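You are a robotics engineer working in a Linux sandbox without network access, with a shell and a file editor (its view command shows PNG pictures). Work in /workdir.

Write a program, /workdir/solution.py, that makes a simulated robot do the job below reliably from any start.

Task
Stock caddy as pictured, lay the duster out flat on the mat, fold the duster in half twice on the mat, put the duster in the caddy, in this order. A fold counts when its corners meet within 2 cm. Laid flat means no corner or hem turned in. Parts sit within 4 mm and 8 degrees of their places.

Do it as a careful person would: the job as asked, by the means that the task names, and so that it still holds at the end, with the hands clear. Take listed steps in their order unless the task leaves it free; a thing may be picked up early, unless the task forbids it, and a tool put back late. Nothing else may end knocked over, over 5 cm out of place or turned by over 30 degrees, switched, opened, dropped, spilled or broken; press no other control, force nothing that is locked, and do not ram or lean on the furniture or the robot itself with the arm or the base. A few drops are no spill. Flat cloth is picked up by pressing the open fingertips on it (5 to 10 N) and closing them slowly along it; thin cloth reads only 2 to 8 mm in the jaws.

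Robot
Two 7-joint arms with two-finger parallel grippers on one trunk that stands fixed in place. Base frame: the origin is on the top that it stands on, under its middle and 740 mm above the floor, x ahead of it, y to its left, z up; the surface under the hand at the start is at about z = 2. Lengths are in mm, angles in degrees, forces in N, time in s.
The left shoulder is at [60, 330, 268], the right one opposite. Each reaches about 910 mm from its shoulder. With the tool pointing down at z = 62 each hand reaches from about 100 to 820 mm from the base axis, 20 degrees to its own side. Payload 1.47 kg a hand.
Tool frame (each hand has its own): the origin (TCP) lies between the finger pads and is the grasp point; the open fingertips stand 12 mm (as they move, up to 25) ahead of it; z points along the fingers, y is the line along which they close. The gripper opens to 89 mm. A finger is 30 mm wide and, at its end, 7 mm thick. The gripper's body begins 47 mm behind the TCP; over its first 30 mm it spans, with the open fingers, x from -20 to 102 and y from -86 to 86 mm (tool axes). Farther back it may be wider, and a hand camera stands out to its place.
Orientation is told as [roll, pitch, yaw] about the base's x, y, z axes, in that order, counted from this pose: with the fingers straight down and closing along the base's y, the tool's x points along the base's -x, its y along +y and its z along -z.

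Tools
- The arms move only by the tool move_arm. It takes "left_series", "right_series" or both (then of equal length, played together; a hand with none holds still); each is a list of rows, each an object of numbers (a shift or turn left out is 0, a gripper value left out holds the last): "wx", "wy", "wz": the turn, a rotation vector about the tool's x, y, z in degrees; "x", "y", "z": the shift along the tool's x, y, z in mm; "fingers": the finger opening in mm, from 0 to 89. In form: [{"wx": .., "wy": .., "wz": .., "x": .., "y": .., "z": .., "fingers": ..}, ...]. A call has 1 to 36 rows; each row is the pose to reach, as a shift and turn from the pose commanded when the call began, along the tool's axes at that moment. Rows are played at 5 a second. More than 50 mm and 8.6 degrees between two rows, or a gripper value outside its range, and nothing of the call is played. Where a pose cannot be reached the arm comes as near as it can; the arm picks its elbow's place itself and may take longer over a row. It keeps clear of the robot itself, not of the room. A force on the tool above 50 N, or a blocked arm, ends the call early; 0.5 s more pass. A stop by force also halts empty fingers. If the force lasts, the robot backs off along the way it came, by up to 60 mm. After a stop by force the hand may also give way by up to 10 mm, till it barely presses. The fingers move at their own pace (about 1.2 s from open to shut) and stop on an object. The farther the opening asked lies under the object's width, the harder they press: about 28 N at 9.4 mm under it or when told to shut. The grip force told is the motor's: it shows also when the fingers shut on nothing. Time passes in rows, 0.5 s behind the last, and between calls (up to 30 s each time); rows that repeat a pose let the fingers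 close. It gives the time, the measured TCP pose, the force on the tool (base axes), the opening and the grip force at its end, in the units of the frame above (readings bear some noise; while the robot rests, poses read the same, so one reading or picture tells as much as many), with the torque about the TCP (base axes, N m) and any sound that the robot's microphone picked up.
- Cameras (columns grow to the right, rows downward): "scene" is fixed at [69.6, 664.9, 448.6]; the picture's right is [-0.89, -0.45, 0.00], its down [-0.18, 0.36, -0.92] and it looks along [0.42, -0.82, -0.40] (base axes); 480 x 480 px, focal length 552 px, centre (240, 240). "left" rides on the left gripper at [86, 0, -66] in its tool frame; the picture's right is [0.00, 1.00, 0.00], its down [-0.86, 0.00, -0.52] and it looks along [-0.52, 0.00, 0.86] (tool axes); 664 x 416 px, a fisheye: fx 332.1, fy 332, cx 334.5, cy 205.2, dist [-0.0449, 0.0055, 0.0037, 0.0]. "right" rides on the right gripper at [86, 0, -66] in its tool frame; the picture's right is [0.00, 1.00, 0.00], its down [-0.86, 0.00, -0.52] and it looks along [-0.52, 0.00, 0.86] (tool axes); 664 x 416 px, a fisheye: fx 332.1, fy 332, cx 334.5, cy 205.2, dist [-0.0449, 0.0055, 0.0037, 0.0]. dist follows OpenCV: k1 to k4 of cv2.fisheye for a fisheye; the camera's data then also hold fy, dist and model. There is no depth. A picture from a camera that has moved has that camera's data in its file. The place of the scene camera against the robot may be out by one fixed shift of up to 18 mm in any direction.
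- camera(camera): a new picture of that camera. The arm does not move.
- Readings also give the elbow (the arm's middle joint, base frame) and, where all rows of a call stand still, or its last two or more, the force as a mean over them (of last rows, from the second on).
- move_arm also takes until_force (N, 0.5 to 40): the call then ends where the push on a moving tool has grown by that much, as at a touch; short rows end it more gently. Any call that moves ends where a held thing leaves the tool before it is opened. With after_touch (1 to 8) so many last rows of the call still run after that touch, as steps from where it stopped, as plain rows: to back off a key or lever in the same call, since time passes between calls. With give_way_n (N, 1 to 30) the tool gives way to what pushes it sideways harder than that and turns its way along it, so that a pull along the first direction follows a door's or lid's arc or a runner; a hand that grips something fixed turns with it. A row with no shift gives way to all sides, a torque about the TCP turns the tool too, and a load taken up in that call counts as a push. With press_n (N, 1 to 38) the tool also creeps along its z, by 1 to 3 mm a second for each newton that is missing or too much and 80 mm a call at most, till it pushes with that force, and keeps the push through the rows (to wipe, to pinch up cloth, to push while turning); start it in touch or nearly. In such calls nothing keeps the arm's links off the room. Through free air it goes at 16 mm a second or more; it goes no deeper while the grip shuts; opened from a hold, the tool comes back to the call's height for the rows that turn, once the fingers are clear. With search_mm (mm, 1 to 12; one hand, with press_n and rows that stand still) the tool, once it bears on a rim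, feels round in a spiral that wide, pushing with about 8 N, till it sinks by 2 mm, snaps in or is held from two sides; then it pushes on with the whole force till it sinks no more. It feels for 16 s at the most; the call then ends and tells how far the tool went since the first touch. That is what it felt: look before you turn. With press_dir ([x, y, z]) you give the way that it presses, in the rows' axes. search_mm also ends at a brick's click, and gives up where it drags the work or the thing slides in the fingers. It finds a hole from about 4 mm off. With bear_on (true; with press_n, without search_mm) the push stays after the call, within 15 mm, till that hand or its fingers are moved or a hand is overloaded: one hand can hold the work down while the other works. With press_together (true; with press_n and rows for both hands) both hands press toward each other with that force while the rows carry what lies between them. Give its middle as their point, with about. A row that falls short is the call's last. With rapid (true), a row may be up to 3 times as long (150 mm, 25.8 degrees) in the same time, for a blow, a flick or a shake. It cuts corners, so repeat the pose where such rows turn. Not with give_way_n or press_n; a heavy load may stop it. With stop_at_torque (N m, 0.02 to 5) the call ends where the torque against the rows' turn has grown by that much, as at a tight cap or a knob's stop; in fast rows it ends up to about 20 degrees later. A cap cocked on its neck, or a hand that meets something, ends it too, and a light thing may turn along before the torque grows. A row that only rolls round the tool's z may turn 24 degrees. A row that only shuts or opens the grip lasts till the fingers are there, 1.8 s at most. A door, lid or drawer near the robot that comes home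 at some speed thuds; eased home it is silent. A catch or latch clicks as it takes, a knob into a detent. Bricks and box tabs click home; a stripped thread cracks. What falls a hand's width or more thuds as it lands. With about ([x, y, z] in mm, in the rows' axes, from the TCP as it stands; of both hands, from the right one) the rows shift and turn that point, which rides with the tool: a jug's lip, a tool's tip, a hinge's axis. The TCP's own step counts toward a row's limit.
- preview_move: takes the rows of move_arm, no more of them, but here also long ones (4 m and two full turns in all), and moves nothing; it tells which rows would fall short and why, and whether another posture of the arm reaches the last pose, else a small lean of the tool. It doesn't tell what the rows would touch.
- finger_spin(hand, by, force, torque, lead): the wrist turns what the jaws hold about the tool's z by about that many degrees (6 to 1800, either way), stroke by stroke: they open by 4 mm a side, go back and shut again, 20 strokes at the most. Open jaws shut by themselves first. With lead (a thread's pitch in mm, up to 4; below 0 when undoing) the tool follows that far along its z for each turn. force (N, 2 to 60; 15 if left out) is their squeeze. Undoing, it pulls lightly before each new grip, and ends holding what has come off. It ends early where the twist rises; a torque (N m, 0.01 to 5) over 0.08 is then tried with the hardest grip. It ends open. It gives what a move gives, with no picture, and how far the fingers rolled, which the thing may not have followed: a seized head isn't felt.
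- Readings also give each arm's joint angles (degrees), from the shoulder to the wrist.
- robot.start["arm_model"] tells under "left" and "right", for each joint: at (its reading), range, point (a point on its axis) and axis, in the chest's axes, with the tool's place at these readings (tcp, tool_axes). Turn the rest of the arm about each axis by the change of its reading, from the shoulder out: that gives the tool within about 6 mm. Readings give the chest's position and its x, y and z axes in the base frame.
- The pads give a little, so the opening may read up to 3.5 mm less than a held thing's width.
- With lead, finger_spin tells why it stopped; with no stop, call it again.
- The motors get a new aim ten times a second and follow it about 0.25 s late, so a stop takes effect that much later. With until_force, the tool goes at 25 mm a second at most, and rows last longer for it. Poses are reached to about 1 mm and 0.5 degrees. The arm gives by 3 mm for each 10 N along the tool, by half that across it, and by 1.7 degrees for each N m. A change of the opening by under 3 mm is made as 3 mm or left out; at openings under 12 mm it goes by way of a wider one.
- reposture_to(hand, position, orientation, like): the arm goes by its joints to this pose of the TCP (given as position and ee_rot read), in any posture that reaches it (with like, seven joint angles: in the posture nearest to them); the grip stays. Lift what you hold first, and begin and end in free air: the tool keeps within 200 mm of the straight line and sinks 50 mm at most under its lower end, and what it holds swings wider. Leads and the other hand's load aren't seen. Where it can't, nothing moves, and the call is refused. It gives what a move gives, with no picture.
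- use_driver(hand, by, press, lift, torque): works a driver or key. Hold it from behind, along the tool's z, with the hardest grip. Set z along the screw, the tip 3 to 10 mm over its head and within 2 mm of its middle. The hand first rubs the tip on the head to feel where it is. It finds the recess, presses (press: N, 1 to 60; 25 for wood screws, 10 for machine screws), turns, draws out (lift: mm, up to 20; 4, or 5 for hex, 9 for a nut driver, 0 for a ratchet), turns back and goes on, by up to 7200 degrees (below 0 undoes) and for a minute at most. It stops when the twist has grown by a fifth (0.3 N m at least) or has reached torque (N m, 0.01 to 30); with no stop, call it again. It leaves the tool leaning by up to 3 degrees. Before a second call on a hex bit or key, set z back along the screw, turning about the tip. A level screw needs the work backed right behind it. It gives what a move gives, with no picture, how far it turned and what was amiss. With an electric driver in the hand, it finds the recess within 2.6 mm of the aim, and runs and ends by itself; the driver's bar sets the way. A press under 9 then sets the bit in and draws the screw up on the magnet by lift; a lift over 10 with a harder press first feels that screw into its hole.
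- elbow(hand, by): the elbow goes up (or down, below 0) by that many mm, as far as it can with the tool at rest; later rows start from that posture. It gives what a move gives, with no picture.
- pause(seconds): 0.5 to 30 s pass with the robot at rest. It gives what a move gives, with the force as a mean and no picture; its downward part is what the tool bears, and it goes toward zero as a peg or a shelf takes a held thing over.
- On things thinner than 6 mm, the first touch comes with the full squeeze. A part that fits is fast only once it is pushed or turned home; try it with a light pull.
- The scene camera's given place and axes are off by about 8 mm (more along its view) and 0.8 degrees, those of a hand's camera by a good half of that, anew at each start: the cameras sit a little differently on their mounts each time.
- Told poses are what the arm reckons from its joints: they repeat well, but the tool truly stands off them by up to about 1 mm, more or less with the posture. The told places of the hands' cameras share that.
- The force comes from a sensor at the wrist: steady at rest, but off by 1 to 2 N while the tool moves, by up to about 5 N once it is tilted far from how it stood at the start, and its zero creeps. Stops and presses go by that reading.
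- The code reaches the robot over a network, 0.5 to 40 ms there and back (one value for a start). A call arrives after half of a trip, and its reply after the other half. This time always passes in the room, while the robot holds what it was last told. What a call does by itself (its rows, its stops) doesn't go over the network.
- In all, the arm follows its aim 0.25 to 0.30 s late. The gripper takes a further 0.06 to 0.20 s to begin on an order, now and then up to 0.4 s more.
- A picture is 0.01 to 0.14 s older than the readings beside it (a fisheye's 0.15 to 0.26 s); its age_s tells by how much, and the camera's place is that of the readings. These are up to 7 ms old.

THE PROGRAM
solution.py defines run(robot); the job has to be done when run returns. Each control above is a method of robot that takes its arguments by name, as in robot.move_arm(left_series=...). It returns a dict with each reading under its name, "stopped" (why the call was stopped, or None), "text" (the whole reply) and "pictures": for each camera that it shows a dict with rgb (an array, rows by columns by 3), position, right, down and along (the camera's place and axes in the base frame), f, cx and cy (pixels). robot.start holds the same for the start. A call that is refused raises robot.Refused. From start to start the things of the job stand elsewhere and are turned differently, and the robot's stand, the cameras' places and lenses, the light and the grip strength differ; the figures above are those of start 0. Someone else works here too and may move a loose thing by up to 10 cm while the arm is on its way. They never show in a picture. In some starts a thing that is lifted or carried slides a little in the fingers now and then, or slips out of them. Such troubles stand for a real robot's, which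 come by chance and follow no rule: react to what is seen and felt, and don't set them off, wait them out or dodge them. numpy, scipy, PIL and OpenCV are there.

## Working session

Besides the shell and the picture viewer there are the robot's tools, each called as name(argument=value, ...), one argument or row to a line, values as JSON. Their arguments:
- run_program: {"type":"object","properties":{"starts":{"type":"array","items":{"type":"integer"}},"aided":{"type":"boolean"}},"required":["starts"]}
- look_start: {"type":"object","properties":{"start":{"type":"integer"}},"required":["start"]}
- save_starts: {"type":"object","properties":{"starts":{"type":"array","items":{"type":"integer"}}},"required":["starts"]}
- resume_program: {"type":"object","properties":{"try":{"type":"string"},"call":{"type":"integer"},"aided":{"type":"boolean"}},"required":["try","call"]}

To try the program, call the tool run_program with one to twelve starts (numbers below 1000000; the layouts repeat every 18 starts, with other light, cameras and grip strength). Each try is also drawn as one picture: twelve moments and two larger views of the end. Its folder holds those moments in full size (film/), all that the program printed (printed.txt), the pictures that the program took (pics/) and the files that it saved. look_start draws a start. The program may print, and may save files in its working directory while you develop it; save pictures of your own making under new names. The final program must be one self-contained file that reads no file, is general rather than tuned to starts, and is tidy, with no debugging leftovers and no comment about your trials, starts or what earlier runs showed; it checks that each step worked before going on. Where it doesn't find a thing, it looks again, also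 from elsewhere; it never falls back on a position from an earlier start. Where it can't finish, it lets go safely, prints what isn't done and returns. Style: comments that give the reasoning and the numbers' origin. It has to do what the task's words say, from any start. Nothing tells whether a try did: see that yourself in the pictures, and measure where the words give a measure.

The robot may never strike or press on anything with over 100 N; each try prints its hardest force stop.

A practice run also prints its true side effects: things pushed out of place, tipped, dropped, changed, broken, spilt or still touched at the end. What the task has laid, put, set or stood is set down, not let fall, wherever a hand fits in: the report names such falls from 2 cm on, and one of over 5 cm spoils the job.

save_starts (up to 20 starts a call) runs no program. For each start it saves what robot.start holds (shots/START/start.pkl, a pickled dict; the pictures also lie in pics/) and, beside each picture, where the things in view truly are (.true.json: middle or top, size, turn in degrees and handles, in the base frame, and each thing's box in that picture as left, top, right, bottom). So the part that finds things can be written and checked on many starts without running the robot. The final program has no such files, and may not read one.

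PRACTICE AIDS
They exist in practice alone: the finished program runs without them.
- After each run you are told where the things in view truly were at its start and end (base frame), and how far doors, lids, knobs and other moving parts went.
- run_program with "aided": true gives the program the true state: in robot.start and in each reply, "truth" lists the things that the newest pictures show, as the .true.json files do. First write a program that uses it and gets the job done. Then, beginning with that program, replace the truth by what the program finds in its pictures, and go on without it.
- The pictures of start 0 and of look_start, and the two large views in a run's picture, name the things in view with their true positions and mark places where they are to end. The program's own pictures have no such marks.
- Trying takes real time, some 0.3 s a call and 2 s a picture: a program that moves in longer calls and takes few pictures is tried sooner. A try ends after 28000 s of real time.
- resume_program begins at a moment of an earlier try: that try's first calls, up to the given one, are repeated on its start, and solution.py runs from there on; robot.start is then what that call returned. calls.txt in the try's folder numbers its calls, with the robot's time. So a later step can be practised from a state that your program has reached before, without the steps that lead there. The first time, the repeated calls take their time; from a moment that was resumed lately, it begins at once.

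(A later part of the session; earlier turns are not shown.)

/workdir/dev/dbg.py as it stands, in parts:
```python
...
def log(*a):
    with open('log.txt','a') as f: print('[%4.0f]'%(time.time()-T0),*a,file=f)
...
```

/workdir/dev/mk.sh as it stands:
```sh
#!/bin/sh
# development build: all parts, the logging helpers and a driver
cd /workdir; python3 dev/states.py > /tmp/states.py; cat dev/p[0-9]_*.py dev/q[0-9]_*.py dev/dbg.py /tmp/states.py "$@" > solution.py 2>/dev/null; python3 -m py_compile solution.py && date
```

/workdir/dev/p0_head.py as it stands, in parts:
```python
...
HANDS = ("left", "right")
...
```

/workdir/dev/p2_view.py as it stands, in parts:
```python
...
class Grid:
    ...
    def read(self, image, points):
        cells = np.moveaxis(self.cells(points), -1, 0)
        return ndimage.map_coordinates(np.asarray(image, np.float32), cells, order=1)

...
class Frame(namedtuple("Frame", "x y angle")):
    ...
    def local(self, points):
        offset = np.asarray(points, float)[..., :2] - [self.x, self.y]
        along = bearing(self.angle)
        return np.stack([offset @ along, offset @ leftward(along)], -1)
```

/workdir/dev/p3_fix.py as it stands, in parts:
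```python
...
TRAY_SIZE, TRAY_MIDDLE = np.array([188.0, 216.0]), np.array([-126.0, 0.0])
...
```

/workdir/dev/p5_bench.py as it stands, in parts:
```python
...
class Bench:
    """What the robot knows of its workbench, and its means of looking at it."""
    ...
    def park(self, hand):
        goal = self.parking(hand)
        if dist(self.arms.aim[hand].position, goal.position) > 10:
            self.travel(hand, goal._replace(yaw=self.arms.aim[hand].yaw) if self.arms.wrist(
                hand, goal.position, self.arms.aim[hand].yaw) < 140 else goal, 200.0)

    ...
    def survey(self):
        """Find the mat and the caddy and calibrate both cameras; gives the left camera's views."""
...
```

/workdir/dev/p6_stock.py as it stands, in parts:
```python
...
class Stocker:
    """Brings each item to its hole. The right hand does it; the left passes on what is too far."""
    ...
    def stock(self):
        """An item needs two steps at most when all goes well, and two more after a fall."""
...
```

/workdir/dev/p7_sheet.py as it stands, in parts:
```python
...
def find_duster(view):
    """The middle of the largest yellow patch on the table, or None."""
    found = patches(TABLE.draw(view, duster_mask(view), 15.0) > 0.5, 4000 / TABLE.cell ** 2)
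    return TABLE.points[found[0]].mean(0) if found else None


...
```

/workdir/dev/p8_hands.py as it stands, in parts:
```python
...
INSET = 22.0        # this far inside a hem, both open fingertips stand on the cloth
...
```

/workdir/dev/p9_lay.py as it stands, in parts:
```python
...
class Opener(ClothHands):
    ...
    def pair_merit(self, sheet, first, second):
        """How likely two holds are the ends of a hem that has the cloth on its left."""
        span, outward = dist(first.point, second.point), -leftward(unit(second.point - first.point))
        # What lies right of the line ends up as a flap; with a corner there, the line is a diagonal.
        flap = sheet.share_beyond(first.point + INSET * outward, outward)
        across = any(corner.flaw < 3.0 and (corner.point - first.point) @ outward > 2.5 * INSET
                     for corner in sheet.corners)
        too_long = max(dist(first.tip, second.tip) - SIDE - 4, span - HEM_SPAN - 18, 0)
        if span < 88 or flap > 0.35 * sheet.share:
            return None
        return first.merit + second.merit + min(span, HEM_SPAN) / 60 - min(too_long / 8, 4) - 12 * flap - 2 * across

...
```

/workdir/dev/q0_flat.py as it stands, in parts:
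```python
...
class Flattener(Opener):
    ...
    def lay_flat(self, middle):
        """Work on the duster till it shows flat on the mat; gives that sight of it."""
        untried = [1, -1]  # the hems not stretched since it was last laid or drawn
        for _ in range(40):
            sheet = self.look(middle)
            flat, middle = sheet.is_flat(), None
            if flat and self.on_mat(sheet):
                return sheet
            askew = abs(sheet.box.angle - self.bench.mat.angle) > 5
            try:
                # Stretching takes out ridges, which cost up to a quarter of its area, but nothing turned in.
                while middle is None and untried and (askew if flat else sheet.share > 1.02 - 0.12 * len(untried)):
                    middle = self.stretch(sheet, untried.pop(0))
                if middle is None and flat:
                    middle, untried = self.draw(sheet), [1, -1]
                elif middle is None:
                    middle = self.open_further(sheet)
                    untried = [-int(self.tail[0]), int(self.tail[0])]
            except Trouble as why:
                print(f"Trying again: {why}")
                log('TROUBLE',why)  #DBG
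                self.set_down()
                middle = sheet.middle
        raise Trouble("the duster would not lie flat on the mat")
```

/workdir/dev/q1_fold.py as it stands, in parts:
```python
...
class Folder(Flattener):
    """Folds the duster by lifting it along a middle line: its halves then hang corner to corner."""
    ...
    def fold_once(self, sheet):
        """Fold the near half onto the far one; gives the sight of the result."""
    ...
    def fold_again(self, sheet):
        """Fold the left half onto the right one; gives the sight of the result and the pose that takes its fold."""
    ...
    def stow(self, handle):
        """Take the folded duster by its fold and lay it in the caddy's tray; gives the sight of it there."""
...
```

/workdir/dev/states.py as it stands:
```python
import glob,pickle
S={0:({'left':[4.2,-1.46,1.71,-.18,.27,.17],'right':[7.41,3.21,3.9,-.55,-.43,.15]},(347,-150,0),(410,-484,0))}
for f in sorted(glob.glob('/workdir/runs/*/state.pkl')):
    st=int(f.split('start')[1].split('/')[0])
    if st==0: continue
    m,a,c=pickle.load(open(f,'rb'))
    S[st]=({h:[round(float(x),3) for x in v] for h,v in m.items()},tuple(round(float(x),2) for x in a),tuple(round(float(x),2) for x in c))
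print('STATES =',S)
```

View /workdir/v/a.png

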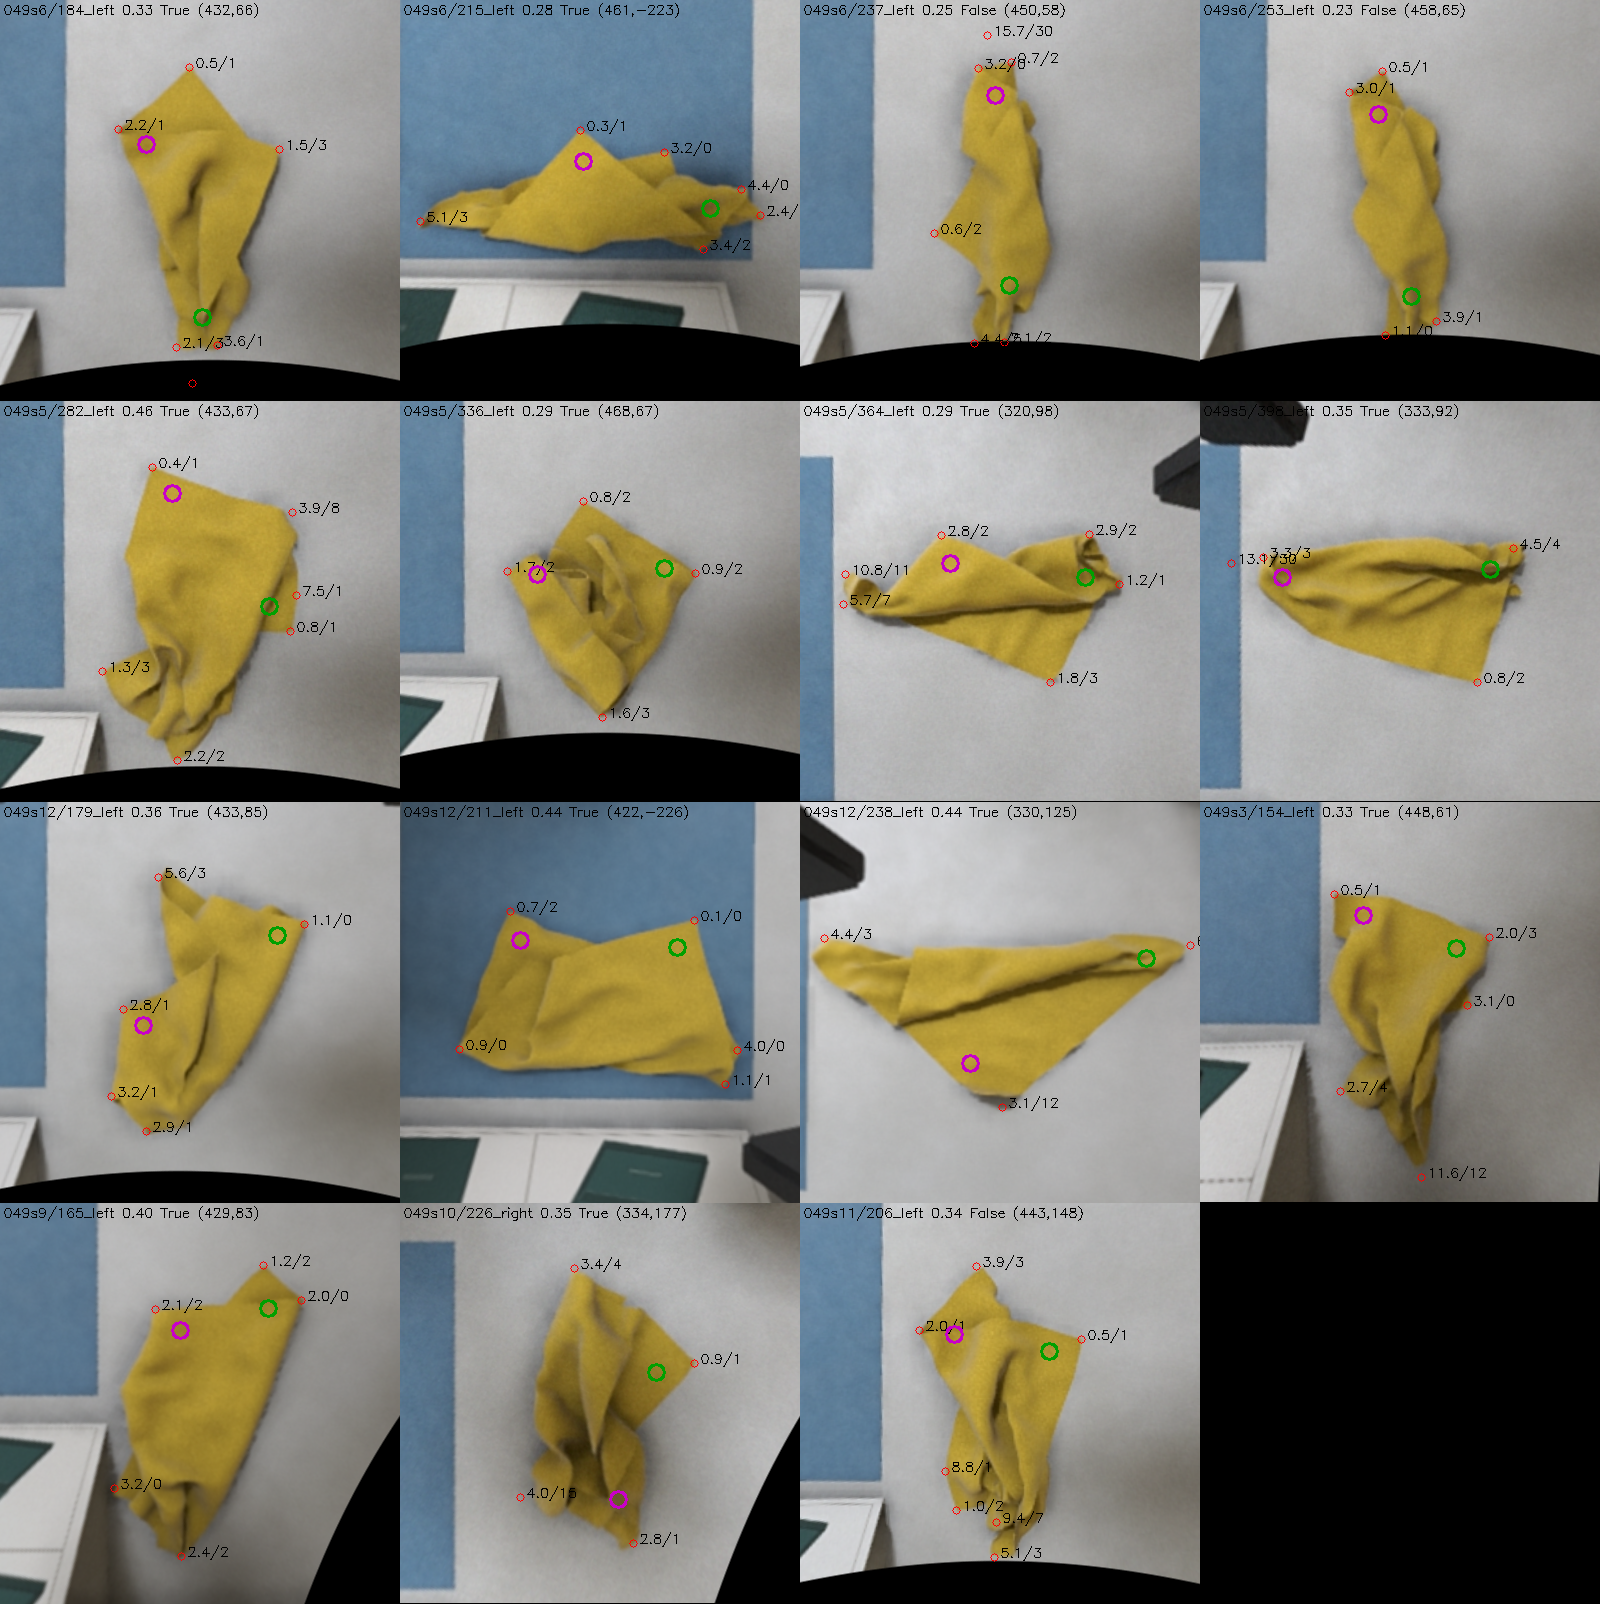

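```bash
cd /workdir; python3 - <<'E'
def sub(f,a,b,n=1):
    s=open(f).read(); assert s.count(a)>=1,(f,a); open(f,'w').write(s.replace(a,b,n))
sub('dev/p9_lay.py','''        across = any(corner.flaw < 3.0 and (corner.point - first.point) @ outward > 2.5 * INSET
                     for corner in sheet.corners)
''','''        across = np.interp(((sheet.outline - first.point) @ outward).max(), (40, 65), (0, 1))
''')
sub('dev/p9_lay.py','with a corner there, the line is a diagonal.','where it reaches far, the line is likely a diagonal.')
E
cat > dev/d2.py <<'E'
def drive(robot):
    b=Bench(robot); a=b.arms
    views=b.survey(); log('t',b.arms.reading['t'],b.mat,b.caddy,b.leaflet)
    pickle.dump((b.mounts,tuple(b.mat),tuple(b.caddy)),open('state.pkl','wb'))
    mid=find_duster(views[0])
    Stocker(b,views).stock()
    log('STOCKED',a.reading['t']); f=Folder(b)
    s=f.lay_flat(np.array(mid,float)); log('FLAT',a.reading['t'])
    s=f.fold_once(s); log('FOLDED1',a.reading['t'],s.size)
    s,handle=f.fold_again(s); log('FOLDED2',a.reading['t'],s.size)
    s=f.stow(handle); log('STOWED',a.reading['t'],s.size,b.caddy.local(s.box[:2])-TRAY_MIDDLE)
    for h in HANDS: b.park(h)
E
sed -i 's/for _ in range(40):/for _ in range(14):/' dev/q0_flat.py; sh dev/mk.sh dev/d2.py
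```

```text
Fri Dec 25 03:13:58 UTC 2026
```

run_program(
  starts=[0,4,2,8,9,6],
  aided=true,
)

```text
start 0: the program ran to its end; ended at 618 s after 289 calls; force stops 0; side effects: none; picture: runs/054_start0/film.png
truly, at the start (base frame, mm): screen spray middle [449.0, 274.0, 58.0], turned 85.0 degrees; swab tube middle [626.0, 182.0, 45.0], turned -84.0 degrees; air blower middle [498.0, 130.0, 54.0], turned -149.0 degrees; keyboard brush middle [426.0, 58.0, 48.0], turned -137.0 degrees; putty pot middle [402.0, 115.0, 30.0], turned 148.0 degrees; duster middle [184.0, 205.0, 17.0], its own corners [[280.0, 258.0, 1.0], [250.0, 203.0, 29.0], [96.0, 129.0, 1.0], [108.0, 250.0, 17.0]], 25% lying open; mat top [347.0, -150.0, 2.0], turned -90.0 degrees; caddy top [288.0, -475.0, 4.0], turned -90.0 degrees; leaflet middle [643.0, -158.0, 133.0], turned -89.0 degrees
truly, at the end (base frame, mm): screen spray middle [415.0, -385.0, 62.0], turned 56.0 degrees; swab tube middle [414.0, -429.0, 49.0], turned -113.0 degrees; air blower middle [415.0, -479.0, 58.0], turned -179.0 degrees; keyboard brush middle [413.0, -526.0, 52.0], turned -167.0 degrees; putty pot middle [414.0, -567.0, 34.0], turned 118.0 degrees; duster middle [332.0, -180.0, 8.0], its own corners [[263.0, -115.0, 4.0], [284.0, -130.0, 2.0], [239.0, -155.0, 7.0], [257.0, -130.0, 6.0]], 28% lying open; mat top [347.0, -150.0, 2.0], turned -90.0 degrees; caddy top [288.0, -475.0, 4.0], turned -90.0 degrees; red t-shirt middle [348.0, 587.0, 30.0], its own corners (two of the hem, then the upper outer ends) [[313.0, 598.0, 2.0], [323.0, 656.0, 2.0], [304.0, 619.0, 23.0], [383.0, 587.0, 2.0]], the middle of its top edge [381.0, 651.0, 2.0], 21% lying open; leaflet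 middle [643.0, -158.0, 133.0], turned -89.0 degrees; caddy middle [317.0, -475.0, 15.0], turned -90.0 degrees

start 4: the program ran to its end; ended at 975 s after 449 calls; force stops 0; side effects: none; picture: runs/054_start4/film.png
truly, at the start (base frame, mm): screen spray middle [639.0, 163.0, 58.0], turned 112.0 degrees; swab tube middle [412.0, 263.0, 45.0], turned 108.0 degrees; air blower middle [398.0, 18.0, 54.0], turned -117.0 degrees; keyboard brush middle [681.0, 22.0, 48.0], turned 88.0 degrees; putty pot middle [487.0, 105.0, 30.0], turned 70.0 degrees; duster middle [248.0, 19.0, 16.0], its own corners [[351.0, 48.0, 1.0], [299.0, -10.0, 20.0], [159.0, -67.0, 1.0], [164.0, 65.0, 16.0]], 26% lying open; mat top [347.0, -250.0, 2.0], turned -90.0 degrees; caddy top [288.0, -575.0, 4.0], turned -90.0 degrees; leaflet middle [646.0, -270.0, 133.0], turned -90.0 degrees; caddy middle [317.0, -575.0, 15.0], turned -90.0 degrees; red t-shirt middle [348.0, 487.0, 30.0], its own corners (two of the hem, then the upper outer ends) [[313.0, 498.0, 2.0], [323.0, 556.0, 2.0], [304.0, 519.0, 23.0], [383.0, 487.0, 2.0]], the middle of its top edge [381.0, 551.0, 2.0], 21% lying open
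truly, at the end (base frame, mm): screen spray middle [415.0, -486.0, 62.0], turned 82.0 degrees; swab tube middle [413.0, -529.0, 49.0], turned 78.0 degrees; air blower middle [415.0, -579.0, 58.0], turned -146.0 degrees; duster middle [350.0, -9.0, 3.0], its own corners [[225.0, 136.0, 1.0], [452.0, 91.0, 1.0], [476.0, -158.0, 3.0], [207.0, -136.0, 7.0]], 97% lying open; mat top [347.0, -250.0, 2.0], turned -90.0 degrees; caddy top [288.0, -575.0, 4.0], turned -90.0 degrees; leaflet middle [645.0, -276.0, 133.0], turned -90.0 degrees; red t-shirt middle [348.0, 487.0, 30.0], its own corners (two of the hem, then the upper outer ends) [[313.0, 498.0, 2.0], [323.0, 556.0, 2.0], [304.0, 519.0, 23.0], [383.0, 487.0, 2.0]], the middle of its top edge [381.0, 551.0, 2.0], 21% lying open
Trying again: the fingers came up empty

start 2: the program ran to its end; ended at 772 s after 373 calls; force stops 0; side effects: none; picture: runs/054_start2/film.png
truly, at the start (base frame, mm): screen spray middle [302.0, 315.0, 58.0], turned -14.0 degrees; swab tube middle [376.0, 29.0, 45.0], turned -26.0 degrees; air blower middle [520.0, 182.0, 54.0], turned -3.0 degrees; keyboard brush middle [458.0, 77.0, 48.0], turned -132.0 degrees; putty pot middle [393.0, 108.0, 30.0], turned -130.0 degrees; duster middle [209.0, 108.0, 17.0], its own corners [[311.0, 153.0, 11.0], [273.0, 82.0, 23.0], [110.0, 74.0, 1.0], [196.0, 190.0, 1.0]], 25% lying open; mat top [297.0, -200.0, 2.0], turned -90.0 degrees; caddy top [238.0, -525.0, 4.0], turned -90.0 degrees; leaflet middle [587.0, -209.0, 133.0], turned -89.0 degrees
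truly, at the end (base frame, mm): screen spray middle [364.0, -436.0, 62.0], turned -47.0 degrees; swab tube middle [364.0, -480.0, 49.0], turned -57.0 degrees; air blower middle [365.0, -529.0, 58.0], turned -32.0 degrees; keyboard brush middle [364.0, -576.0, 52.0], turned -153.0 degrees; putty pot middle [364.0, -618.0, 34.0], turned -157.0 degrees; duster middle [306.0, 118.0, 2.0], its own corners [[445.0, -16.0, 1.0], [175.0, -19.0, 3.0], [169.0, 252.0, 6.0], [434.0, 259.0, 2.0]], 98% lying open; mat top [297.0, -200.0, 2.0], turned -90.0 degrees; caddy top [238.0, -525.0, 4.0], turned -90.0 degrees; caddy middle [267.0, -525.0, 15.0], turned -90.0 degrees; leaflet middle [587.0, -209.0, 133.0], turned -89.0 degrees; red t-shirt middle [298.0, 537.0, 30.0], its own corners (two of the hem, then the upper outer ends) [[263.0, 548.0, 2.0], [273.0, 606.0, 2.0], [254.0, 569.0, 23.0], [333.0, 537.0, 2.0]], the middle of its top edge [331.0, 601.0, 2.0], 21% lying open

start 8: the program ran to its end; ended at 875 s after 426 calls; force stops 0; side effects: none; picture: runs/054_start8/film.png
truly, at the start (base frame, mm): screen spray middle [401.0, -34.0, 58.0], turned -29.0 degrees; swab tube middle [242.0, -8.0, 45.0], turned 78.0 degrees; air blower middle [375.0, 93.0, 54.0], turned 99.0 degrees; keyboard brush middle [462.0, 99.0, 48.0], turned 77.0 degrees; putty pot middle [582.0, 49.0, 30.0], turned -84.0 degrees; duster middle [148.0, 68.0, 19.0], its own corners [[236.0, 132.0, 19.0], [211.0, 48.0, 18.0], [78.0, 25.0, 1.0], [62.0, 120.0, 6.0]], 23% lying open; mat top [297.0, -250.0, 2.0], turned -90.0 degrees; caddy top [238.0, -575.0, 4.0], turned -90.0 degrees; leaflet middle [594.0, -267.0, 133.0], turned -91.0 degrees; caddy middle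 [267.0, -575.0, 15.0], turned -90.0 degrees
truly, at the end (base frame, mm): screen spray middle [364.0, -485.0, 62.0], turned -92.0 degrees; swab tube middle [365.0, -529.0, 49.0], turned 48.0 degrees; air blower middle [364.0, -579.0, 58.0], turned 58.0 degrees; keyboard brush middle [365.0, -627.0, 52.0], turned 15.0 degrees; putty pot middle [364.0, -668.0, 34.0], turned 126.0 degrees; duster middle [330.0, -229.0, 3.0], its own corners [[194.0, -365.0, 2.0], [196.0, -91.0, 2.0], [469.0, -93.0, 7.0], [467.0, -365.0, 2.0]], 99% lying open; mat top [297.0, -250.0, 2.0], turned -90.0 degrees; caddy top [238.0, -575.0, 4.0], turned -90.0 degrees; red t-shirt middle [298.0, 487.0, 30.0], its own corners (two of the hem, then the upper outer ends) [[263.0, 498.0, 2.0], [273.0, 556.0, 2.0], [254.0, 519.0, 23.0], [333.0, 487.0, 2.0]], the middle of its top edge [332.0, 550.0, 2.0], 21% lying open; caddy middle [267.0, -575.0, 15.0], turned -90.0 degrees; leaflet middle [594.0, -267.0, 133.0], turned -91.0 degrees

start 9: the program ran to its end; ended at 1056 s after 478 calls; force stops 0; side effects: none; picture: runs/054_start9/film.png
truly, at the start (base frame, mm): screen spray middle [289.0, 102.0, 58.0], turned -68.0 degrees; swab tube middle [301.0, 206.0, 45.0], turned 130.0 degrees; air blower middle [363.0, 276.0, 54.0], turned -91.0 degrees; keyboard brush middle [255.0, 13.0, 48.0], turned -136.0 degrees; putty pot middle [492.0, 124.0, 30.0], turned -142.0 degrees; duster middle [98.0, 125.0, 17.0], its own corners [[162.0, 186.0, 1.0], [172.0, 107.0, 19.0], [18.0, 69.0, 2.0], [10.0, 177.0, 1.0]], 25% lying open; mat top [247.0, -200.0, 2.0], turned -90.0 degrees; caddy top [188.0, -525.0, 4.0], turned -90.0 degrees; leaflet middle [546.0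, -220.0, 133.0], turned -90.0 degrees; caddy middle [217.0, -525.0, 15.0], turned -90.0 degrees
truly, at the end (base frame, mm): air blower middle [314.0, -529.0, 58.0], turned -122.0 degrees; keyboard brush middle [314.0, -577.0, 52.0], turned -166.0 degrees; duster middle [310.0, 100.0, 6.0], its own corners [[207.0, 222.0, 4.0], [409.0, 178.0, 1.0], [400.0, 117.0, 1.0], [215.0, -33.0, 15.0]], 63% lying open; mat top [247.0, -200.0, 2.0], turned -90.0 degrees; red t-shirt middle [248.0, 537.0, 30.0], its own corners (two of the hem, then the upper outer ends) [[213.0, 548.0, 2.0], [223.0, 606.0, 2.0], [204.0, 569.0, 23.0], [283.0, 537.0, 2.0]], the middle of its top edge [281.0, 601.0, 2.0], 21% lying open; leaflet middle [546.0, -220.0, 133.0], turned -90.0 degrees

start 6: the program ran to its end; ended at 948 s after 425 calls; force stops 0; side effects: none; picture: runs/054_start6/film.png
truly, at the start (base frame, mm): screen spray middle [401.0, -3.0, 58.0], turned 98.0 degrees; swab tube middle [452.0, 10.0, 45.0], turned 14.0 degrees; air blower middle [569.0, -4.0, 54.0], turned 6.0 degrees; keyboard brush middle [457.0, 133.0, 48.0], turned -34.0 degrees; putty pot middle [410.0, 142.0, 30.0], turned -1.0 degrees; duster middle [216.0, 86.0, 15.0], its own corners [[316.0, 124.0, 1.0], [269.0, 53.0, 9.0], [122.0, 28.0, 1.0], [140.0, 141.0, 4.0]], 25% lying open; mat top [347.0, -250.0, 2.0], turned -90.0 degrees; caddy top [288.0, -575.0, 4.0], turned -90.0 degrees; leaflet middle [637.0, -309.0, 133.0], turned -90.0 degrees
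truly, at the end (base frame, mm): screen spray middle [414.0, -486.0, 62.0], turned 28.0 degrees; swab tube middle [413.0, -528.0, 49.0], turned -13.0 degrees; air blower middle [415.0, -577.0, 58.0], turned -64.0 degrees; keyboard brush middle [414.0, -627.0, 52.0], turned -94.0 degrees; putty pot middle [415.0, -668.0, 34.0], turned -31.0 degrees; duster middle [287.0, -560.0, 23.0], its own corners [[215.0, -551.0, 6.0], [226.0, -526.0, 5.0], [333.0, -602.0, 5.0], [327.0, -484.0, 5.0]], 25% lying open; mat top [347.0, -250.0, 2.0], turned -90.0 degrees; caddy top [288.0, -575.0, 4.0], turned -90.0 degrees; red t-shirt middle [348.0, 487.0, 30.0], its own corners (two of the hem, then the upper outer ends) [[313.0, 498.0, 2.0], [323.0, 556.0, 2.0], [304.0, 519.0, 23.0], [383.0, 487.0, 2.0]], the middle of its top edge [381.0, 551.0, 2.0], 21% lying open; caddy middle [317.0, -575.0, 15.0], turned -90.0 degrees; leaflet middle [637.0, -309.0, 133.0], turned -90.0 degrees
```

```bash
cd /workdir; cat > dev/cl.sh <<'E'
#!/bin/sh
# the cloth part of logs, short
for r in "$@"; do echo "== $r"; grep -A900 STOCKED runs/$r/log.txt | grep -v "level\|squared\|hanging\|released\|taut\|  lay " | sed 's/^\[ *[0-9]*\] //; s/AB [0-9]* DC.*top/top/; s/ open .*//' | cut -c1-${W:-170}; done
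E
sh dev/cl.sh 054_start0 054_start6 054_start8
```

```text
== 054_start0
STOCKED 229.6
LOOK 0.24 t 239 [[280,258,1],[250,203,29],[96,129,1],[108,250,17]] top 50 0.25
    False [116. 138. 156. 121.] [99. 15. 31. 20.] 59.0 [187. 195.  11.] [198. 138.] [1.7, 1.7, 3.7, 4.2]
TRAIL [{'left': ([236, 247, 30], 218)}, {'left': ([560, 168, 33], 180)}]
pinched [3.1] t 262 [[282,248,2],[248,209,29],[96,128,1],[111,252,17]] top 46 0.24
LOOK 0.37 t 279 [[588,113,1],[576,90,1],[339,194,1],[434,270,3]] top 44 0.38
    False [251.  74. 184. 164.] [29. 67. 68.  2.] 45.5 [469. 176. -17.] [257. 151.] [0.8, 1.2, 2.8, 2.9, 4.7]
PAIR way -1 span 116 splay 24 {'left': ([435, 234], 227, 'B35'), 'right': ([352, 161], 248, 'C35')}
pinched [2.1, 2.7] t 333 [[589,117,1],[576,91,1],[344,189,1],[433,260,5]] top 41 0.37
LOOK 0.74 t 362 [[467,124,1],[470,-124,3],[233,-26,2],[207,99,1]] top 29 0.75
    False [258. 241. 255. 172.] [ 8.  4. 23. 56.] 39.9 [339.  -5.   1.] [256. 249.] [0.0, 0.6, 0.7, 1.0]
PAIR way 1 span 204 splay 0 {'left': ([443, 99], 269, 'A33'), 'right': ([446, -104], 94, 'D30')}
pinched [2.3, 2.3] t 389 [[445,123,1],[467,-118,3],[243,-29,2],[210,105,1]] top 27 0.74
LOOK 0.87 t 417 [[477,101,9],[484,-153,2],[229,-173,2],[227,94,1]] top 23 0.88
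    False [247. 252. 244. 260.] [20.  2. 13.  9.] 11.3 [352. -38.   1.] [251. 272.] [0.8, 0.9, 1.3, 2.8]
STRETCH 1 [{'l': [466, 85], 'r': [468, -138]}, {'l': [527, 88], 'r': [528, -167]}]
slid None [array([-0.7, -0.3,  3.4]), array([ 0.1, -0.2,  0.7])] t 438 [[529,108,1],[548,-170,2],[278,-185,2],[266,77,1]] top 12 0.97
LOOK 0.96 t 448 [[536,105,1],[548,-166,1],[279,-185,2],[266,77,1]] top 11 0.98
    False [262. 265. 265. 256.] [14.  4. 19.  8.] 13.1 [406. -42.   3.] [269. 278.] [0.7, 1.0, 1.3, 1.3]
STRETCH -1 [{'l': [275, 60], 'r': [284, -167]}, {'l': [239, 96], 'r': [240, -159]}]
slid None [array([ 1.7, -1.9,  4.1]), array([0.9, 1.6, 2.8])] t 467 [[512,106,1],[513,-163,4],[237,-176,2],[236,107,0]] top 8 0.98
LOOK 0.98 t 478 [[512,106,1],[513,-163,4],[236,-174,2],[237,103,1]] top 8 0.98
    True [271. 263. 268. 271.] [12.  3.  7.  2.] 8.6 [373. -34.   0.] [273. 276.] [0.2, 0.5, 0.8, 0.9]
DRAW [{'l': [352, -154]}, {'l': [334, -263]}]
slid None [array([0.7, 1.5, 3.5])] t 491 [[492,-1,2],[495,-269,3],[219,-282,2],[220,-5,2]] top 9 0.98
LOOK 0.97 t 497 [[492,0,2],[495,-269,3],[219,-282,2],[220,-5,2]] top 9 0.97
    True [270. 263. 265. 270.] [13.  3. 10.  4.] 8.8 [ 354. -142.    0.] [272. 276.] [0.2, 0.5, 0.9, 1.0]
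FLAT 496.9
FOLD1 [{'l': ([355, -24, 28], 269), 'r': ([355, -254, 28], 269)}, {'l': ([459, -24, 34], 270), 'r': ([460, -254, 34], 270)}]
pinched [2.3, 2.3] t 532 [[478,-1,2],[478,-274,3],[233,-281,2],[236,-6,2]] top 20 0.88
LOOK 0.49 t 551 [[330,0,4],[328,-272,2],[326,-280,2],[328,-3,5]] top 11 0.51
    False [131. 272. 130. 271.] [3. 3. 6. 4.] 2.8 [ 395. -141.   -0.] [136. 274.] [0.0, 0.6, 0.8, 1.1]
FOLDED1 550.9 [135.76 273.99]
FOLD2 [{'r': ([372, -140, 28], -180)}, {'r': ([322, -211, 40], -179)}]
pinched [4.4] t 574 [[327,-17,4],[325,-254,2],[310,-248,2],[322,-32,4]] top 29 0.44
LOOK 0.27 t 596 [[263,-115,4],[284,-130,2],[239,-155,7],[257,-131,6]] top 31 0.27
    False [133. 135. 117. 140.] [ 4. 13. 32. 23.] 21.8 [ 324. -179.   13.] [152. 147.] [0.3, 1.3, 1.9, 3.4, 4.8]
FOLDED2 595.5 [151.64 147.03]
relocate [ 1.65  0.47 -0.22]
STOW [{'r': ([322, -211, 37], -179, array([-0., -0.]))}, {'r': ([264, -382, 215], -179, array([-0., -0.]))}, {'r': ([265, -545, 42], -179, array([-0., -0.]))}]
regripped t 614 [[263,-115,4],[284,-130,2],[239,-155,7],[257,-130,6]] top 31 0.28
CRASH Traceback (most recent call last):
  File "solution.py", line 2098, in run
    try: drive(robot)
         ~~~~~^^^^^^^
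  File "solution.py", line 2114, in drive
    s=f.stow(handle); log('STOWED',a.reading['t'],s.size,b.caddy.local(s.box[:2])-TRAY_MIDDLE)
  File "solution.py", line 2049, in stow
    self.carry(stations[1:2], step=15.0)
    ~~~~~~~~~~^^^^^^^^^^^^^^^^^^^^^^^^^^
  File "solution.py", line 1573, in carry
    raise Trouble("the duster slipped out")
<run_path>.Trouble: the duster slipped out

== 054_start6
STOCKED 181.9
LOOK 0.24 t 193 [[316,124,1],[269,53,9],[122,28,1],[140,141,4]] top 51 0.25
    False [ 95. 165. 155. 127.] [85. 21. 41.  4.] 59.1 [217.  82.  -7.] [179. 160.] [0.6, 2.5, 2.6, 3.1, 3.2, 4.7]
TRAIL [{'left': ([283, 128, 28], 211)}, {'left': ([560, 70, 33], 180)}]
pinched [1.9] t 213 [[315,123,2],[270,53,3],[122,27,1],[140,140,5]] top 50 0.24
LOOK 0.23 t 231 [[542,31,1],[340,69,1],[391,30,1],[422,91,39]] top 51 0.24
    False [196.  38. 227.  78.] [22. 49. 35. 27.] 44.4 [461.  67.   6.] [232. 107.] [1.5, 2.5, 3.0, 4.0]
PAIR way 1 span 162 splay 24 {'left': ([551, 57], 190, 'A27'), 'right': ([399, 29], 190, 'C8')}
pinched [2.3, 7.2] t 267 [[539,39,1],[334,53,14],[393,28,1],[416,72,39]] top 39 0.2
LOOK 0.32 t 300 [[465,158,4],[438,-90,16],[357,-44,7],[469,13,9]] top 36 0.33
    False [120. 242.  90. 227.] [18. 60. 26. 12.] 48.8 [476.  33. -31.] [141. 254.] [0.3, 0.7, 3.0, 3.0]
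PAIR way -1 span 192 splay 0 {'left': ([486, 136], 264, 'A30'), 'right': ([385, -26], 71, 'C33')}
pinched [0.0, 2.3] t 330 [[462,162,7],[428,-83,12],[359,-48,7],[462,17,8]] top 33 0.31
pinched [6.5] t 355 [[486,156,12],[428,-84,13],[359,-47,7],[462,20,9]] top 34 0.29
LOOK 0.54 t 387 [[212,159,4],[340,-54,8],[227,-196,7],[400,7,1]] top 31 0.55
    False [ 58. 261. 240. 320.] [11. 19.  4. 73.] 113.0 [226. -13. -42.] [258. 266.] [0.3, 1.5]
PAIR way 1 span 221 splay 0 {'left': ([371, 5], 237, 'B28'), 'right': ([226, -161], 224, 'C34')}
pinched [2.3, 1.9] t 412 [[223,153,15],[326,-48,33],[223,-190,4],[392,12,1]] top 33 0.5
LOOK 0.84 t 441 [[296,225,2],[297,-45,1],[534,-55,6],[540,212,1]] top 25 0.87
    False [233. 270. 234. 264.] [ 6.  8.  4. 20.] 11.3 [415.  84.  -1.] [239. 279.] [0.9, 1.0, 1.2, 1.5]
STRETCH 1 [{'l': [530, 202], 'r': [523, -40]}, {'l': [596, 218], 'r': [595, -37]}]
slid None [array([-0.8, -0.6,  3.4]), array([-0.6,  0.1,  3.5])] t 462 [[345,241,2],[335,-27,1],[607,-53,1],[620,223,1]] top 9 0.98
LOOK 0.96 t 473 [[345,241,2],[335,-27,1],[605,-52,4],[619,223,1]] top 9 0.97
    False [264. 269. 267. 262.] [ 2.  8.  4. 18.] 11.0 [474.  96.  -3.] [270. 277.] [0.6, 0.9, 1.0, 1.2]
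STRETCH -1 [{'l': [354, 225], 'r': [342, -7]}, {'l': [311, 214], 'r': [310, -41]}]
slid None [array([ 0.4, -1.4,  3.1]), array([1.3, 1.3, 2.9])] t 501 [[304,229,1],[307,-53,1],[580,-51,4],[580,221,1]] top 7 0.99
LOOK 0.97 t 513 [[302,226,1],[307,-50,1],[580,-51,4],[578,221,1]] top 8 0.99
    True [266. 266. 268. 269.] [ 2. 10.  4. 10.] 7.6 [441.  87.   0.] [271. 276.] [0.4, 0.6, 0.6, 1.3]
DRAW [{'l': [337, -33]}, {'l': [251, -132]}]
slid None [array([-0.5,  0.6,  3.3])] t 526 [[259,191,1],[289,-69,1],[547,-69,4],[534,200,1]] top 14 0.95
LOOK 0.93 t 532 [[259,191,1],[289,-69,1],[547,-69,4],[534,200,1]] top 14 0.95
    False [256. 263. 267. 254.] [ 4. 11.  3. 29.] 15.5 [405.  60.   2.] [276. 267.] [0.6, 1.2, 1.6, 3.3]
STRETCH 1 [{'l': [519, 177], 'r': [530, -57]}, {'l': [557, 185], 'r': [556, -70]}]
slid None [array([-0.1, -0.5,  0.7]), array([ 0.1, -0.3,  0.8])] t 560 [[283,194,1],[294,-69,1],[563,-78,1],[558,197,1]] top 11 0.96
LOOK 0.94 t 570 [[283,194,1],[294,-69,1],[562,-78,3],[558,197,1]] top 11 0.96
    False [262. 267. 267. 257.] [ 4.  8.  4. 21.] 12.0 [423.  60.   0.] [274. 271.] [0.3, 1.1, 1.4, 1.8]
STRETCH -1 [{'l': [293, 179], 'r': [298, -49]}, {'l': [259, 188], 'r': [258, -67]}]
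slid None [array([ 0.7, -2.1,  3.2]), array([1.3, 1.4, 2.7])] t 598 [[250,201,1],[266,-69,1],[525,-78,7],[527,195,1]] top 11 0.98
LOOK 0.95 t 608 [[249,197,1],[263,-69,1],[525,-78,7],[525,196,1]] top 9 0.97
    False [264. 268. 268. 256.] [ 2.  7.  5. 23.] 12.4 [388.  59.  -1.] [273. 273.] [0.5, 1.0, 1.1, 2.4]
PAIR way -1 span 220 splay 0 {'left': ([275, 174], 270, 'A35'), 'right': ([276, -45], 90, 'D26')}
pinched [2.3, 1.5] t 635 [[261,198,1],[262,-69,1],[512,-79,7],[513,197,1]] top 18 0.9
pinched [5.3] t 658 [[261,198,1],[256,-69,1],[501,-85,6],[512,191,1]] top 18 0.91
LOOK 0.88 t 687 [[178,117,1],[171,-155,2],[413,-176,6],[431,97,1]] top 18 0.88
    False [237. 269. 247. 265.] [ 3. 11.  6. 20.] 13.2 [296. -27.  -4.] [250. 279.] [0.4, 0.7, 1.0, 1.2]
STRETCH -1 [{'l': [192, 100], 'r': [185, -136]}, {'l': [138, 89], 'r': [137, -166]}]
slid None [array([ 0. , -0.1,  0.2]), array([ 0.2, -0.1,  0.7])] t 712 [[160,112,1],[159,-164,1],[413,-176,6],[431,97,1]] top 15 0.94
LOOK 0.94 t 721 [[160,112,1],[159,-164,1],[413,-176,6],[431,97,1]] top 15 0.94
    False [249. 268. 264. 269.] [ 5.  7.  5. 15.] 12.7 [288. -30.  -3.] [266. 274.] [0.3, 0.4, 0.6, 0.7]
STRETCH 1 [{'l': [421, 80], 'r': [405, -159]}, {'l': [460, 102], 'r': [458, -153]}]
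slid None [array([-0.3, -2.3,  3. ]), array([-1.1,  1.2,  3.4])] t 745 [[194,121,1],[189,-154,2],[464,-164,2],[468,118,1]] top 9 0.99
LOOK 0.98 t 755 [[194,121,1],[190,-154,2],[464,-160,5],[467,117,1]] top 9 0.99
    True [268. 272. 265. 268.] [2. 7. 7. 6.] 4.7 [329. -19.  -2.] [274. 274.] [0.0, 0.4, 0.7, 1.2]
DRAW [{'r': [343, -140]}, {'r': [370, -362]}]
slid None [array([0. , 1. , 3.8])] t 773 [[224,-98,2],[217,-373,2],[491,-379,6],[491,-103,2]] top 10 0.98
LOOK 0.97 t 782 [[224,-98,2],[217,-373,2],[490,-380,6],[491,-103,2]] top 10 0.98
    True [267. 271. 260. 269.] [ 4. 10.  8.  8.] 7.6 [ 356. -240.   -2.] [272. 276.] [0.3, 0.4, 0.7, 1.0]
FLAT 782.3
FOLD1 [{'l': ([358, -122, 27], 268), 'r': ([353, -356, 27], 268)}, {'l': ([462, -122, 34], 269), 'r': ([461, -356, 34], 269)}]
pinched [7.6, 2.3] t 814 [[251,-92,2],[233,-369,2],[475,-380,6],[472,-102,2]] top 17 0.84
LOOK 0.46 t 834 [[364,-88,3],[329,-362,4],[329,-371,2],[352,-93,2]] top 25 0.49
    False [130. 266. 116. 267.] [ 2. 24. 17.  5.] 12.6 [ 407. -232.   -4.] [133. 280.] [0.6, 0.7, 1.5, 2.0]
FOLDED1 833.5 [133.01 280.  ]
FOLD2 [{'r': ([385, -230, 28], -184)}, {'r': ([324, -309, 40], -180)}]
pinched [6.1] t 865 [[355,-105,4],[331,-336,4],[328,-350,2],[346,-106,2]] top 26 0.42
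LOOK 0.25 t 886 [[276,-209,6],[254,-246,5],[263,-213,3],[274,-207,4]] top 27 0.26
    False [129. 132. 125. 137.] [ 5. 12. 19. 15.] 13.2 [ 333. -273.   10.] [140. 146.] [0.4, 0.6, 1.9, 2.5]
FOLDED2 886.3 [140.12 145.88]
relocate [ 1.41  0.14 -0.36]
STOW [{'r': ([324, -309, 37], -180, array([-0.,  0.]))}, {'r': ([266, -480, 215], -180, array([-0.,  0.]))}, {'r': ([265, -643, 42], -180, array([-0.,  0.]))}]
regripped t 924 [[277,-216,6],[254,-246,5],[263,-213,4],[274,-207,4]] top 25 0.25
LOOK 0.24 t 945 [[215,-551,6],[226,-526,5],[333,-602,5],[327,-484,5]] top 77 0.25
    False [ 77. 157. 130. 136.] [86. 33. 50.  6.] 63.9 [ 295. -566.    3.] [154. 176.] [0.8, 1.8, 1.8, 2.1, 3.6, 4.1]
STOWED 944.9 [153.72 175.94] [4.89 8.54]
== 054_start8
STOCKED 277.3
LOOK 0.22 t 289 [[236,132,19],[211,48,18],[78,25,1],[62,120,6]] top 69 0.23
    False [153.  60. 168.  95.] [79. 23. 16. 50.] 54.9 [143.  55.   5.] [181. 137.] [2.6, 2.8, 3.3]
TRAIL [{'right': ([206, 91, 28], 22)}, {'right': ([560, 70, 33], 0)}]
pinched [8.2] t 318 [[221,130,12],[207,61,7],[77,23,1],[61,119,4]] top 52 0.22
LOOK 0.24 t 341 [[586,99,10],[554,26,9],[392,22,11],[383,142,1]] top 44 0.26
    False [208.  72. 214. 114.] [50. 36. 36.  9.] 37.7 [470.  76.  -4.] [250. 113.] [0.5, 1.0, 2.0, 2.5, 4.3]
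PAIR way 1 span 176 splay 16 {'left': ([538, 51], 180, 'D29'), 'right': ([377, 50], 183, 'C31')}
pinched [4.8, 6.5] t 376 [[583,92,23],[550,38,6],[398,21,4],[376,133,2]] top 33 0.23
LOOK 0.53 t 408 [[354,191,1],[545,297,7],[492,57,1],[451,23,2]] top 28 0.54
    False [105. 279. 213. 194.] [96.  6.  4. 66.] 78.8 [513. 134.  30.] [218. 256.] [0.4, 2.2, 2.7]
PAIR way -1 span 165 splay 0 {'left': ([385, 182], 298, 'A32'), 'right': ([473, 42], 122, 'C23 B30')}
pinched [2.4, 2.0] t 437 [[370,199,1],[551,295,1],[494,59,1],[453,36,2]] top 29 0.5
LOOK 0.66 t 469 [[271,152,1],[468,138,1],[473,-48,16],[324,-4,1]] top 28 0.67
    False [187. 197. 211. 227.] [27. 38.  8. 58.] 34.4 [400.  48.   6.] [244. 229.] [1.8, 2.9, 3.1, 4.0]
PAIR way -1 span 179 splay 16 {'left': ([464, 138], 192, 'D3'), 'right': ([301, 128], 189, 'A38')}
pinched [5.4, 2.0] t 499 [[269,138,1],[478,144,1],[477,-38,18],[322,0,1]] top 27 0.67
LOOK 0.91 t 532 [[235,-72,3],[231,177,1],[490,187,18],[491,-68,1]] top 18 0.93
    False [250. 255. 256. 243.] [23. 17. 25.  7.] 16.3 [368.  62.   1.] [265. 273.] [1.1, 1.2, 1.4, 2.5]
STRETCH -1 [{'l': [247, 167], 'r': [250, -55]}, {'l': [198, 193], 'r': [198, -62]}]
slid None [array([ 0.4,  0.3, -0.2]), array([0.3, 0.3, 0.5])] t 556 [[215,-74,3],[215,196,1],[484,186,16],[484,-69,1]] top 16 0.97
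LOOK 0.95 t 566 [[215,-74,3],[215,196,1],[484,186,16],[484,-69,1]] top 16 0.97
    False [262. 255. 266. 264.] [21. 14.  6.  5.] 10.0 [354.  61.  -0.] [273. 273.] [0.5, 0.8, 1.2, 1.2]
STRETCH 1 None
PAIR way 1 span 219 splay 0 {'left': ([465, 173], 269, 'C22'), 'right': ([461, -45], 85, 'B32')}
pinched [1.7, 2.4] t 591 [[228,-72,3],[228,200,1],[475,189,1],[473,-67,1]] top 16 0.91
LOOK 0.89 t 620 [[262,-32,1],[244,234,1],[513,251,11],[509,-11,1]] top 25 0.91
    False [232. 270. 263. 261.] [31.  7. 11.  9.] 28.0 [387. 111.   3.] [265. 276.] [0.6, 0.7, 1.0, 1.6]
STRETCH 1 None
PAIR way -1 span 225 splay 0 {'left': ([270, 214], 280, 'D33'), 'right': ([285, -10], 89, 'A32')}
pinched [2.0, 2.4] t 651 [[274,-30,1],[254,238,1],[500,258,10],[515,-13,1]] top 15 0.89
LOOK 0.90 t 681 [[270,-11,3],[258,258,1],[522,252,9],[511,-18,1]] top 26 0.92
    False [231. 266. 257. 270.] [15.  7.  7. 19.] 20.2 [389. 120.  -0.] [260. 276.] [0.7, 0.7, 1.3, 1.8]
STRETCH -1 [{'l': [271, 242], 'r': [286, 2]}, {'l': [222, 248], 'r': [221, -7]}]
slid None [array([1. , 1.2, 2.4]), array([0.7, 0.3, 0.3])] t 705 [[235,-12,1],[242,260,1],[516,254,9],[507,-17,1]] top 9 0.98
LOOK 0.97 t 716 [[235,-12,1],[242,260,1],[516,254,9],[507,-17,1]] top 9 0.98
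    False [266. 266. 267. 264.] [13.  4.  7.  6.] 6.4 [376. 120.  -1.] [274. 273.] [0.5, 0.8, 0.9, 1.5]
STRETCH 1 [{'l': [504, 238], 'r': [498, 1]}, {'l': [538, 250], 'r': [538, -5]}]
slid None [array([-0.5, -2.2,  2.7]), array([-0.1,  2.1,  2.9])] t 734 [[269,-8,1],[275,263,1],[550,263,1],[545,-18,1]] top 6 1.0
LOOK 0.98 t 745 [[269,-8,1],[276,263,1],[550,259,6],[543,-17,1]] top 7 1.0
    True [266. 271. 268. 264.] [6. 3. 8. 6.] 4.0 [410. 124.  -1.] [273. 274.] [0.5, 0.6, 0.7, 0.8]
DRAW [{'l': [297, 6]}, {'l': [192, -103]}]
slid None [array([1.2, 2.1, 3.6])] t 758 [[208,-69,1],[201,196,1],[475,186,6],[450,-77,2]] top 15 0.93
LOOK 0.92 t 767 [[208,-69,1],[201,196,1],[475,186,6],[450,-77,2]] top 15 0.93
    False [242. 259. 268. 255.] [24.  5.  6. 19.] 15.7 [334.  59.  -1.] [271. 268.] [0.4, 0.7, 0.7, 1.9]
STRETCH 1 [{'l': [464, 171], 'r': [444, -59]}, {'l': [482, 191], 'r': [481, -64]}]
slid None [array([ 0. , -0.8,  2.5]), array([0.5, 0.5, 0.6])] t 791 [[217,-68,1],[217,202,1],[492,206,1],[487,-74,1]] top 9 0.98
LOOK 0.98 t 802 [[217,-68,1],[217,202,1],[491,205,5],[489,-72,1]] top 8 0.98
    True [265. 271. 268. 261.] [7. 3. 9. 8.] 7.1 [353.  67.  -0.] [272. 275.] [0.3, 0.5, 0.7, 1.1]
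DRAW [{'r': [334, -54]}, {'r': [286, -362]}]
slid None [array([0.4, 0.9, 1.8])] t 822 [[186,-324,2],[167,-103,2],[439,-99,7],[439,-374,2]] top 22 0.96
LOOK 0.95 t 832 [[186,-324,2],[167,-103,2],[439,-99,7],[439,-374,2]] top 23 0.96
    False [259. 270. 267. 241.] [ 8.  3.  8. 37.] 23.9 [ 303. -238.    0.] [270. 275.] [0.7, 0.8, 0.9, 1.3]
STRETCH 1 [{'l': [429, -114], 'r': [429, -356]}, {'l': [470, -99], 'r': [469, -355]}]
slid None [array([-1.1, -1.7,  3.2]), array([-0.4,  1.2,  2.8])] t 848 [[201,-359,2],[203,-89,2],[480,-87,2],[476,-368,2]] top 8 0.99
LOOK 0.99 t 859 [[202,-360,2],[203,-89,2],[479,-88,7],[475,-365,2]] top 8 0.98
    True [269. 273. 270. 264.] [ 6.  3. 10.  9.] 5.6 [ 338. -225.   -0.] [275. 276.] [0.6, 0.7, 0.9, 1.5]
DRAW [{'r': [222, -250]}, {'r': [188, -260]}]
slid None [array([0. , 0.4, 0.6])] t 874 [[194,-365,2],[196,-91,2],[469,-93,7],[467,-365,2]] top 11 0.99
CRASH Traceback (most recent call last):
  File "solution.py", line 2098, in run
    try: drive(robot)
         ~~~~~^^^^^^^
  File "solution.py", line 2111, in drive
    s=f.lay_flat(np.array(mid,float)); log('FLAT',a.reading['t'])
  File "solution.py", line 1927, in lay_flat
    raise Trouble("the duster would not lie flat on the mat")
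<run_path>.Trouble: the duster would not lie flat on the mat
```

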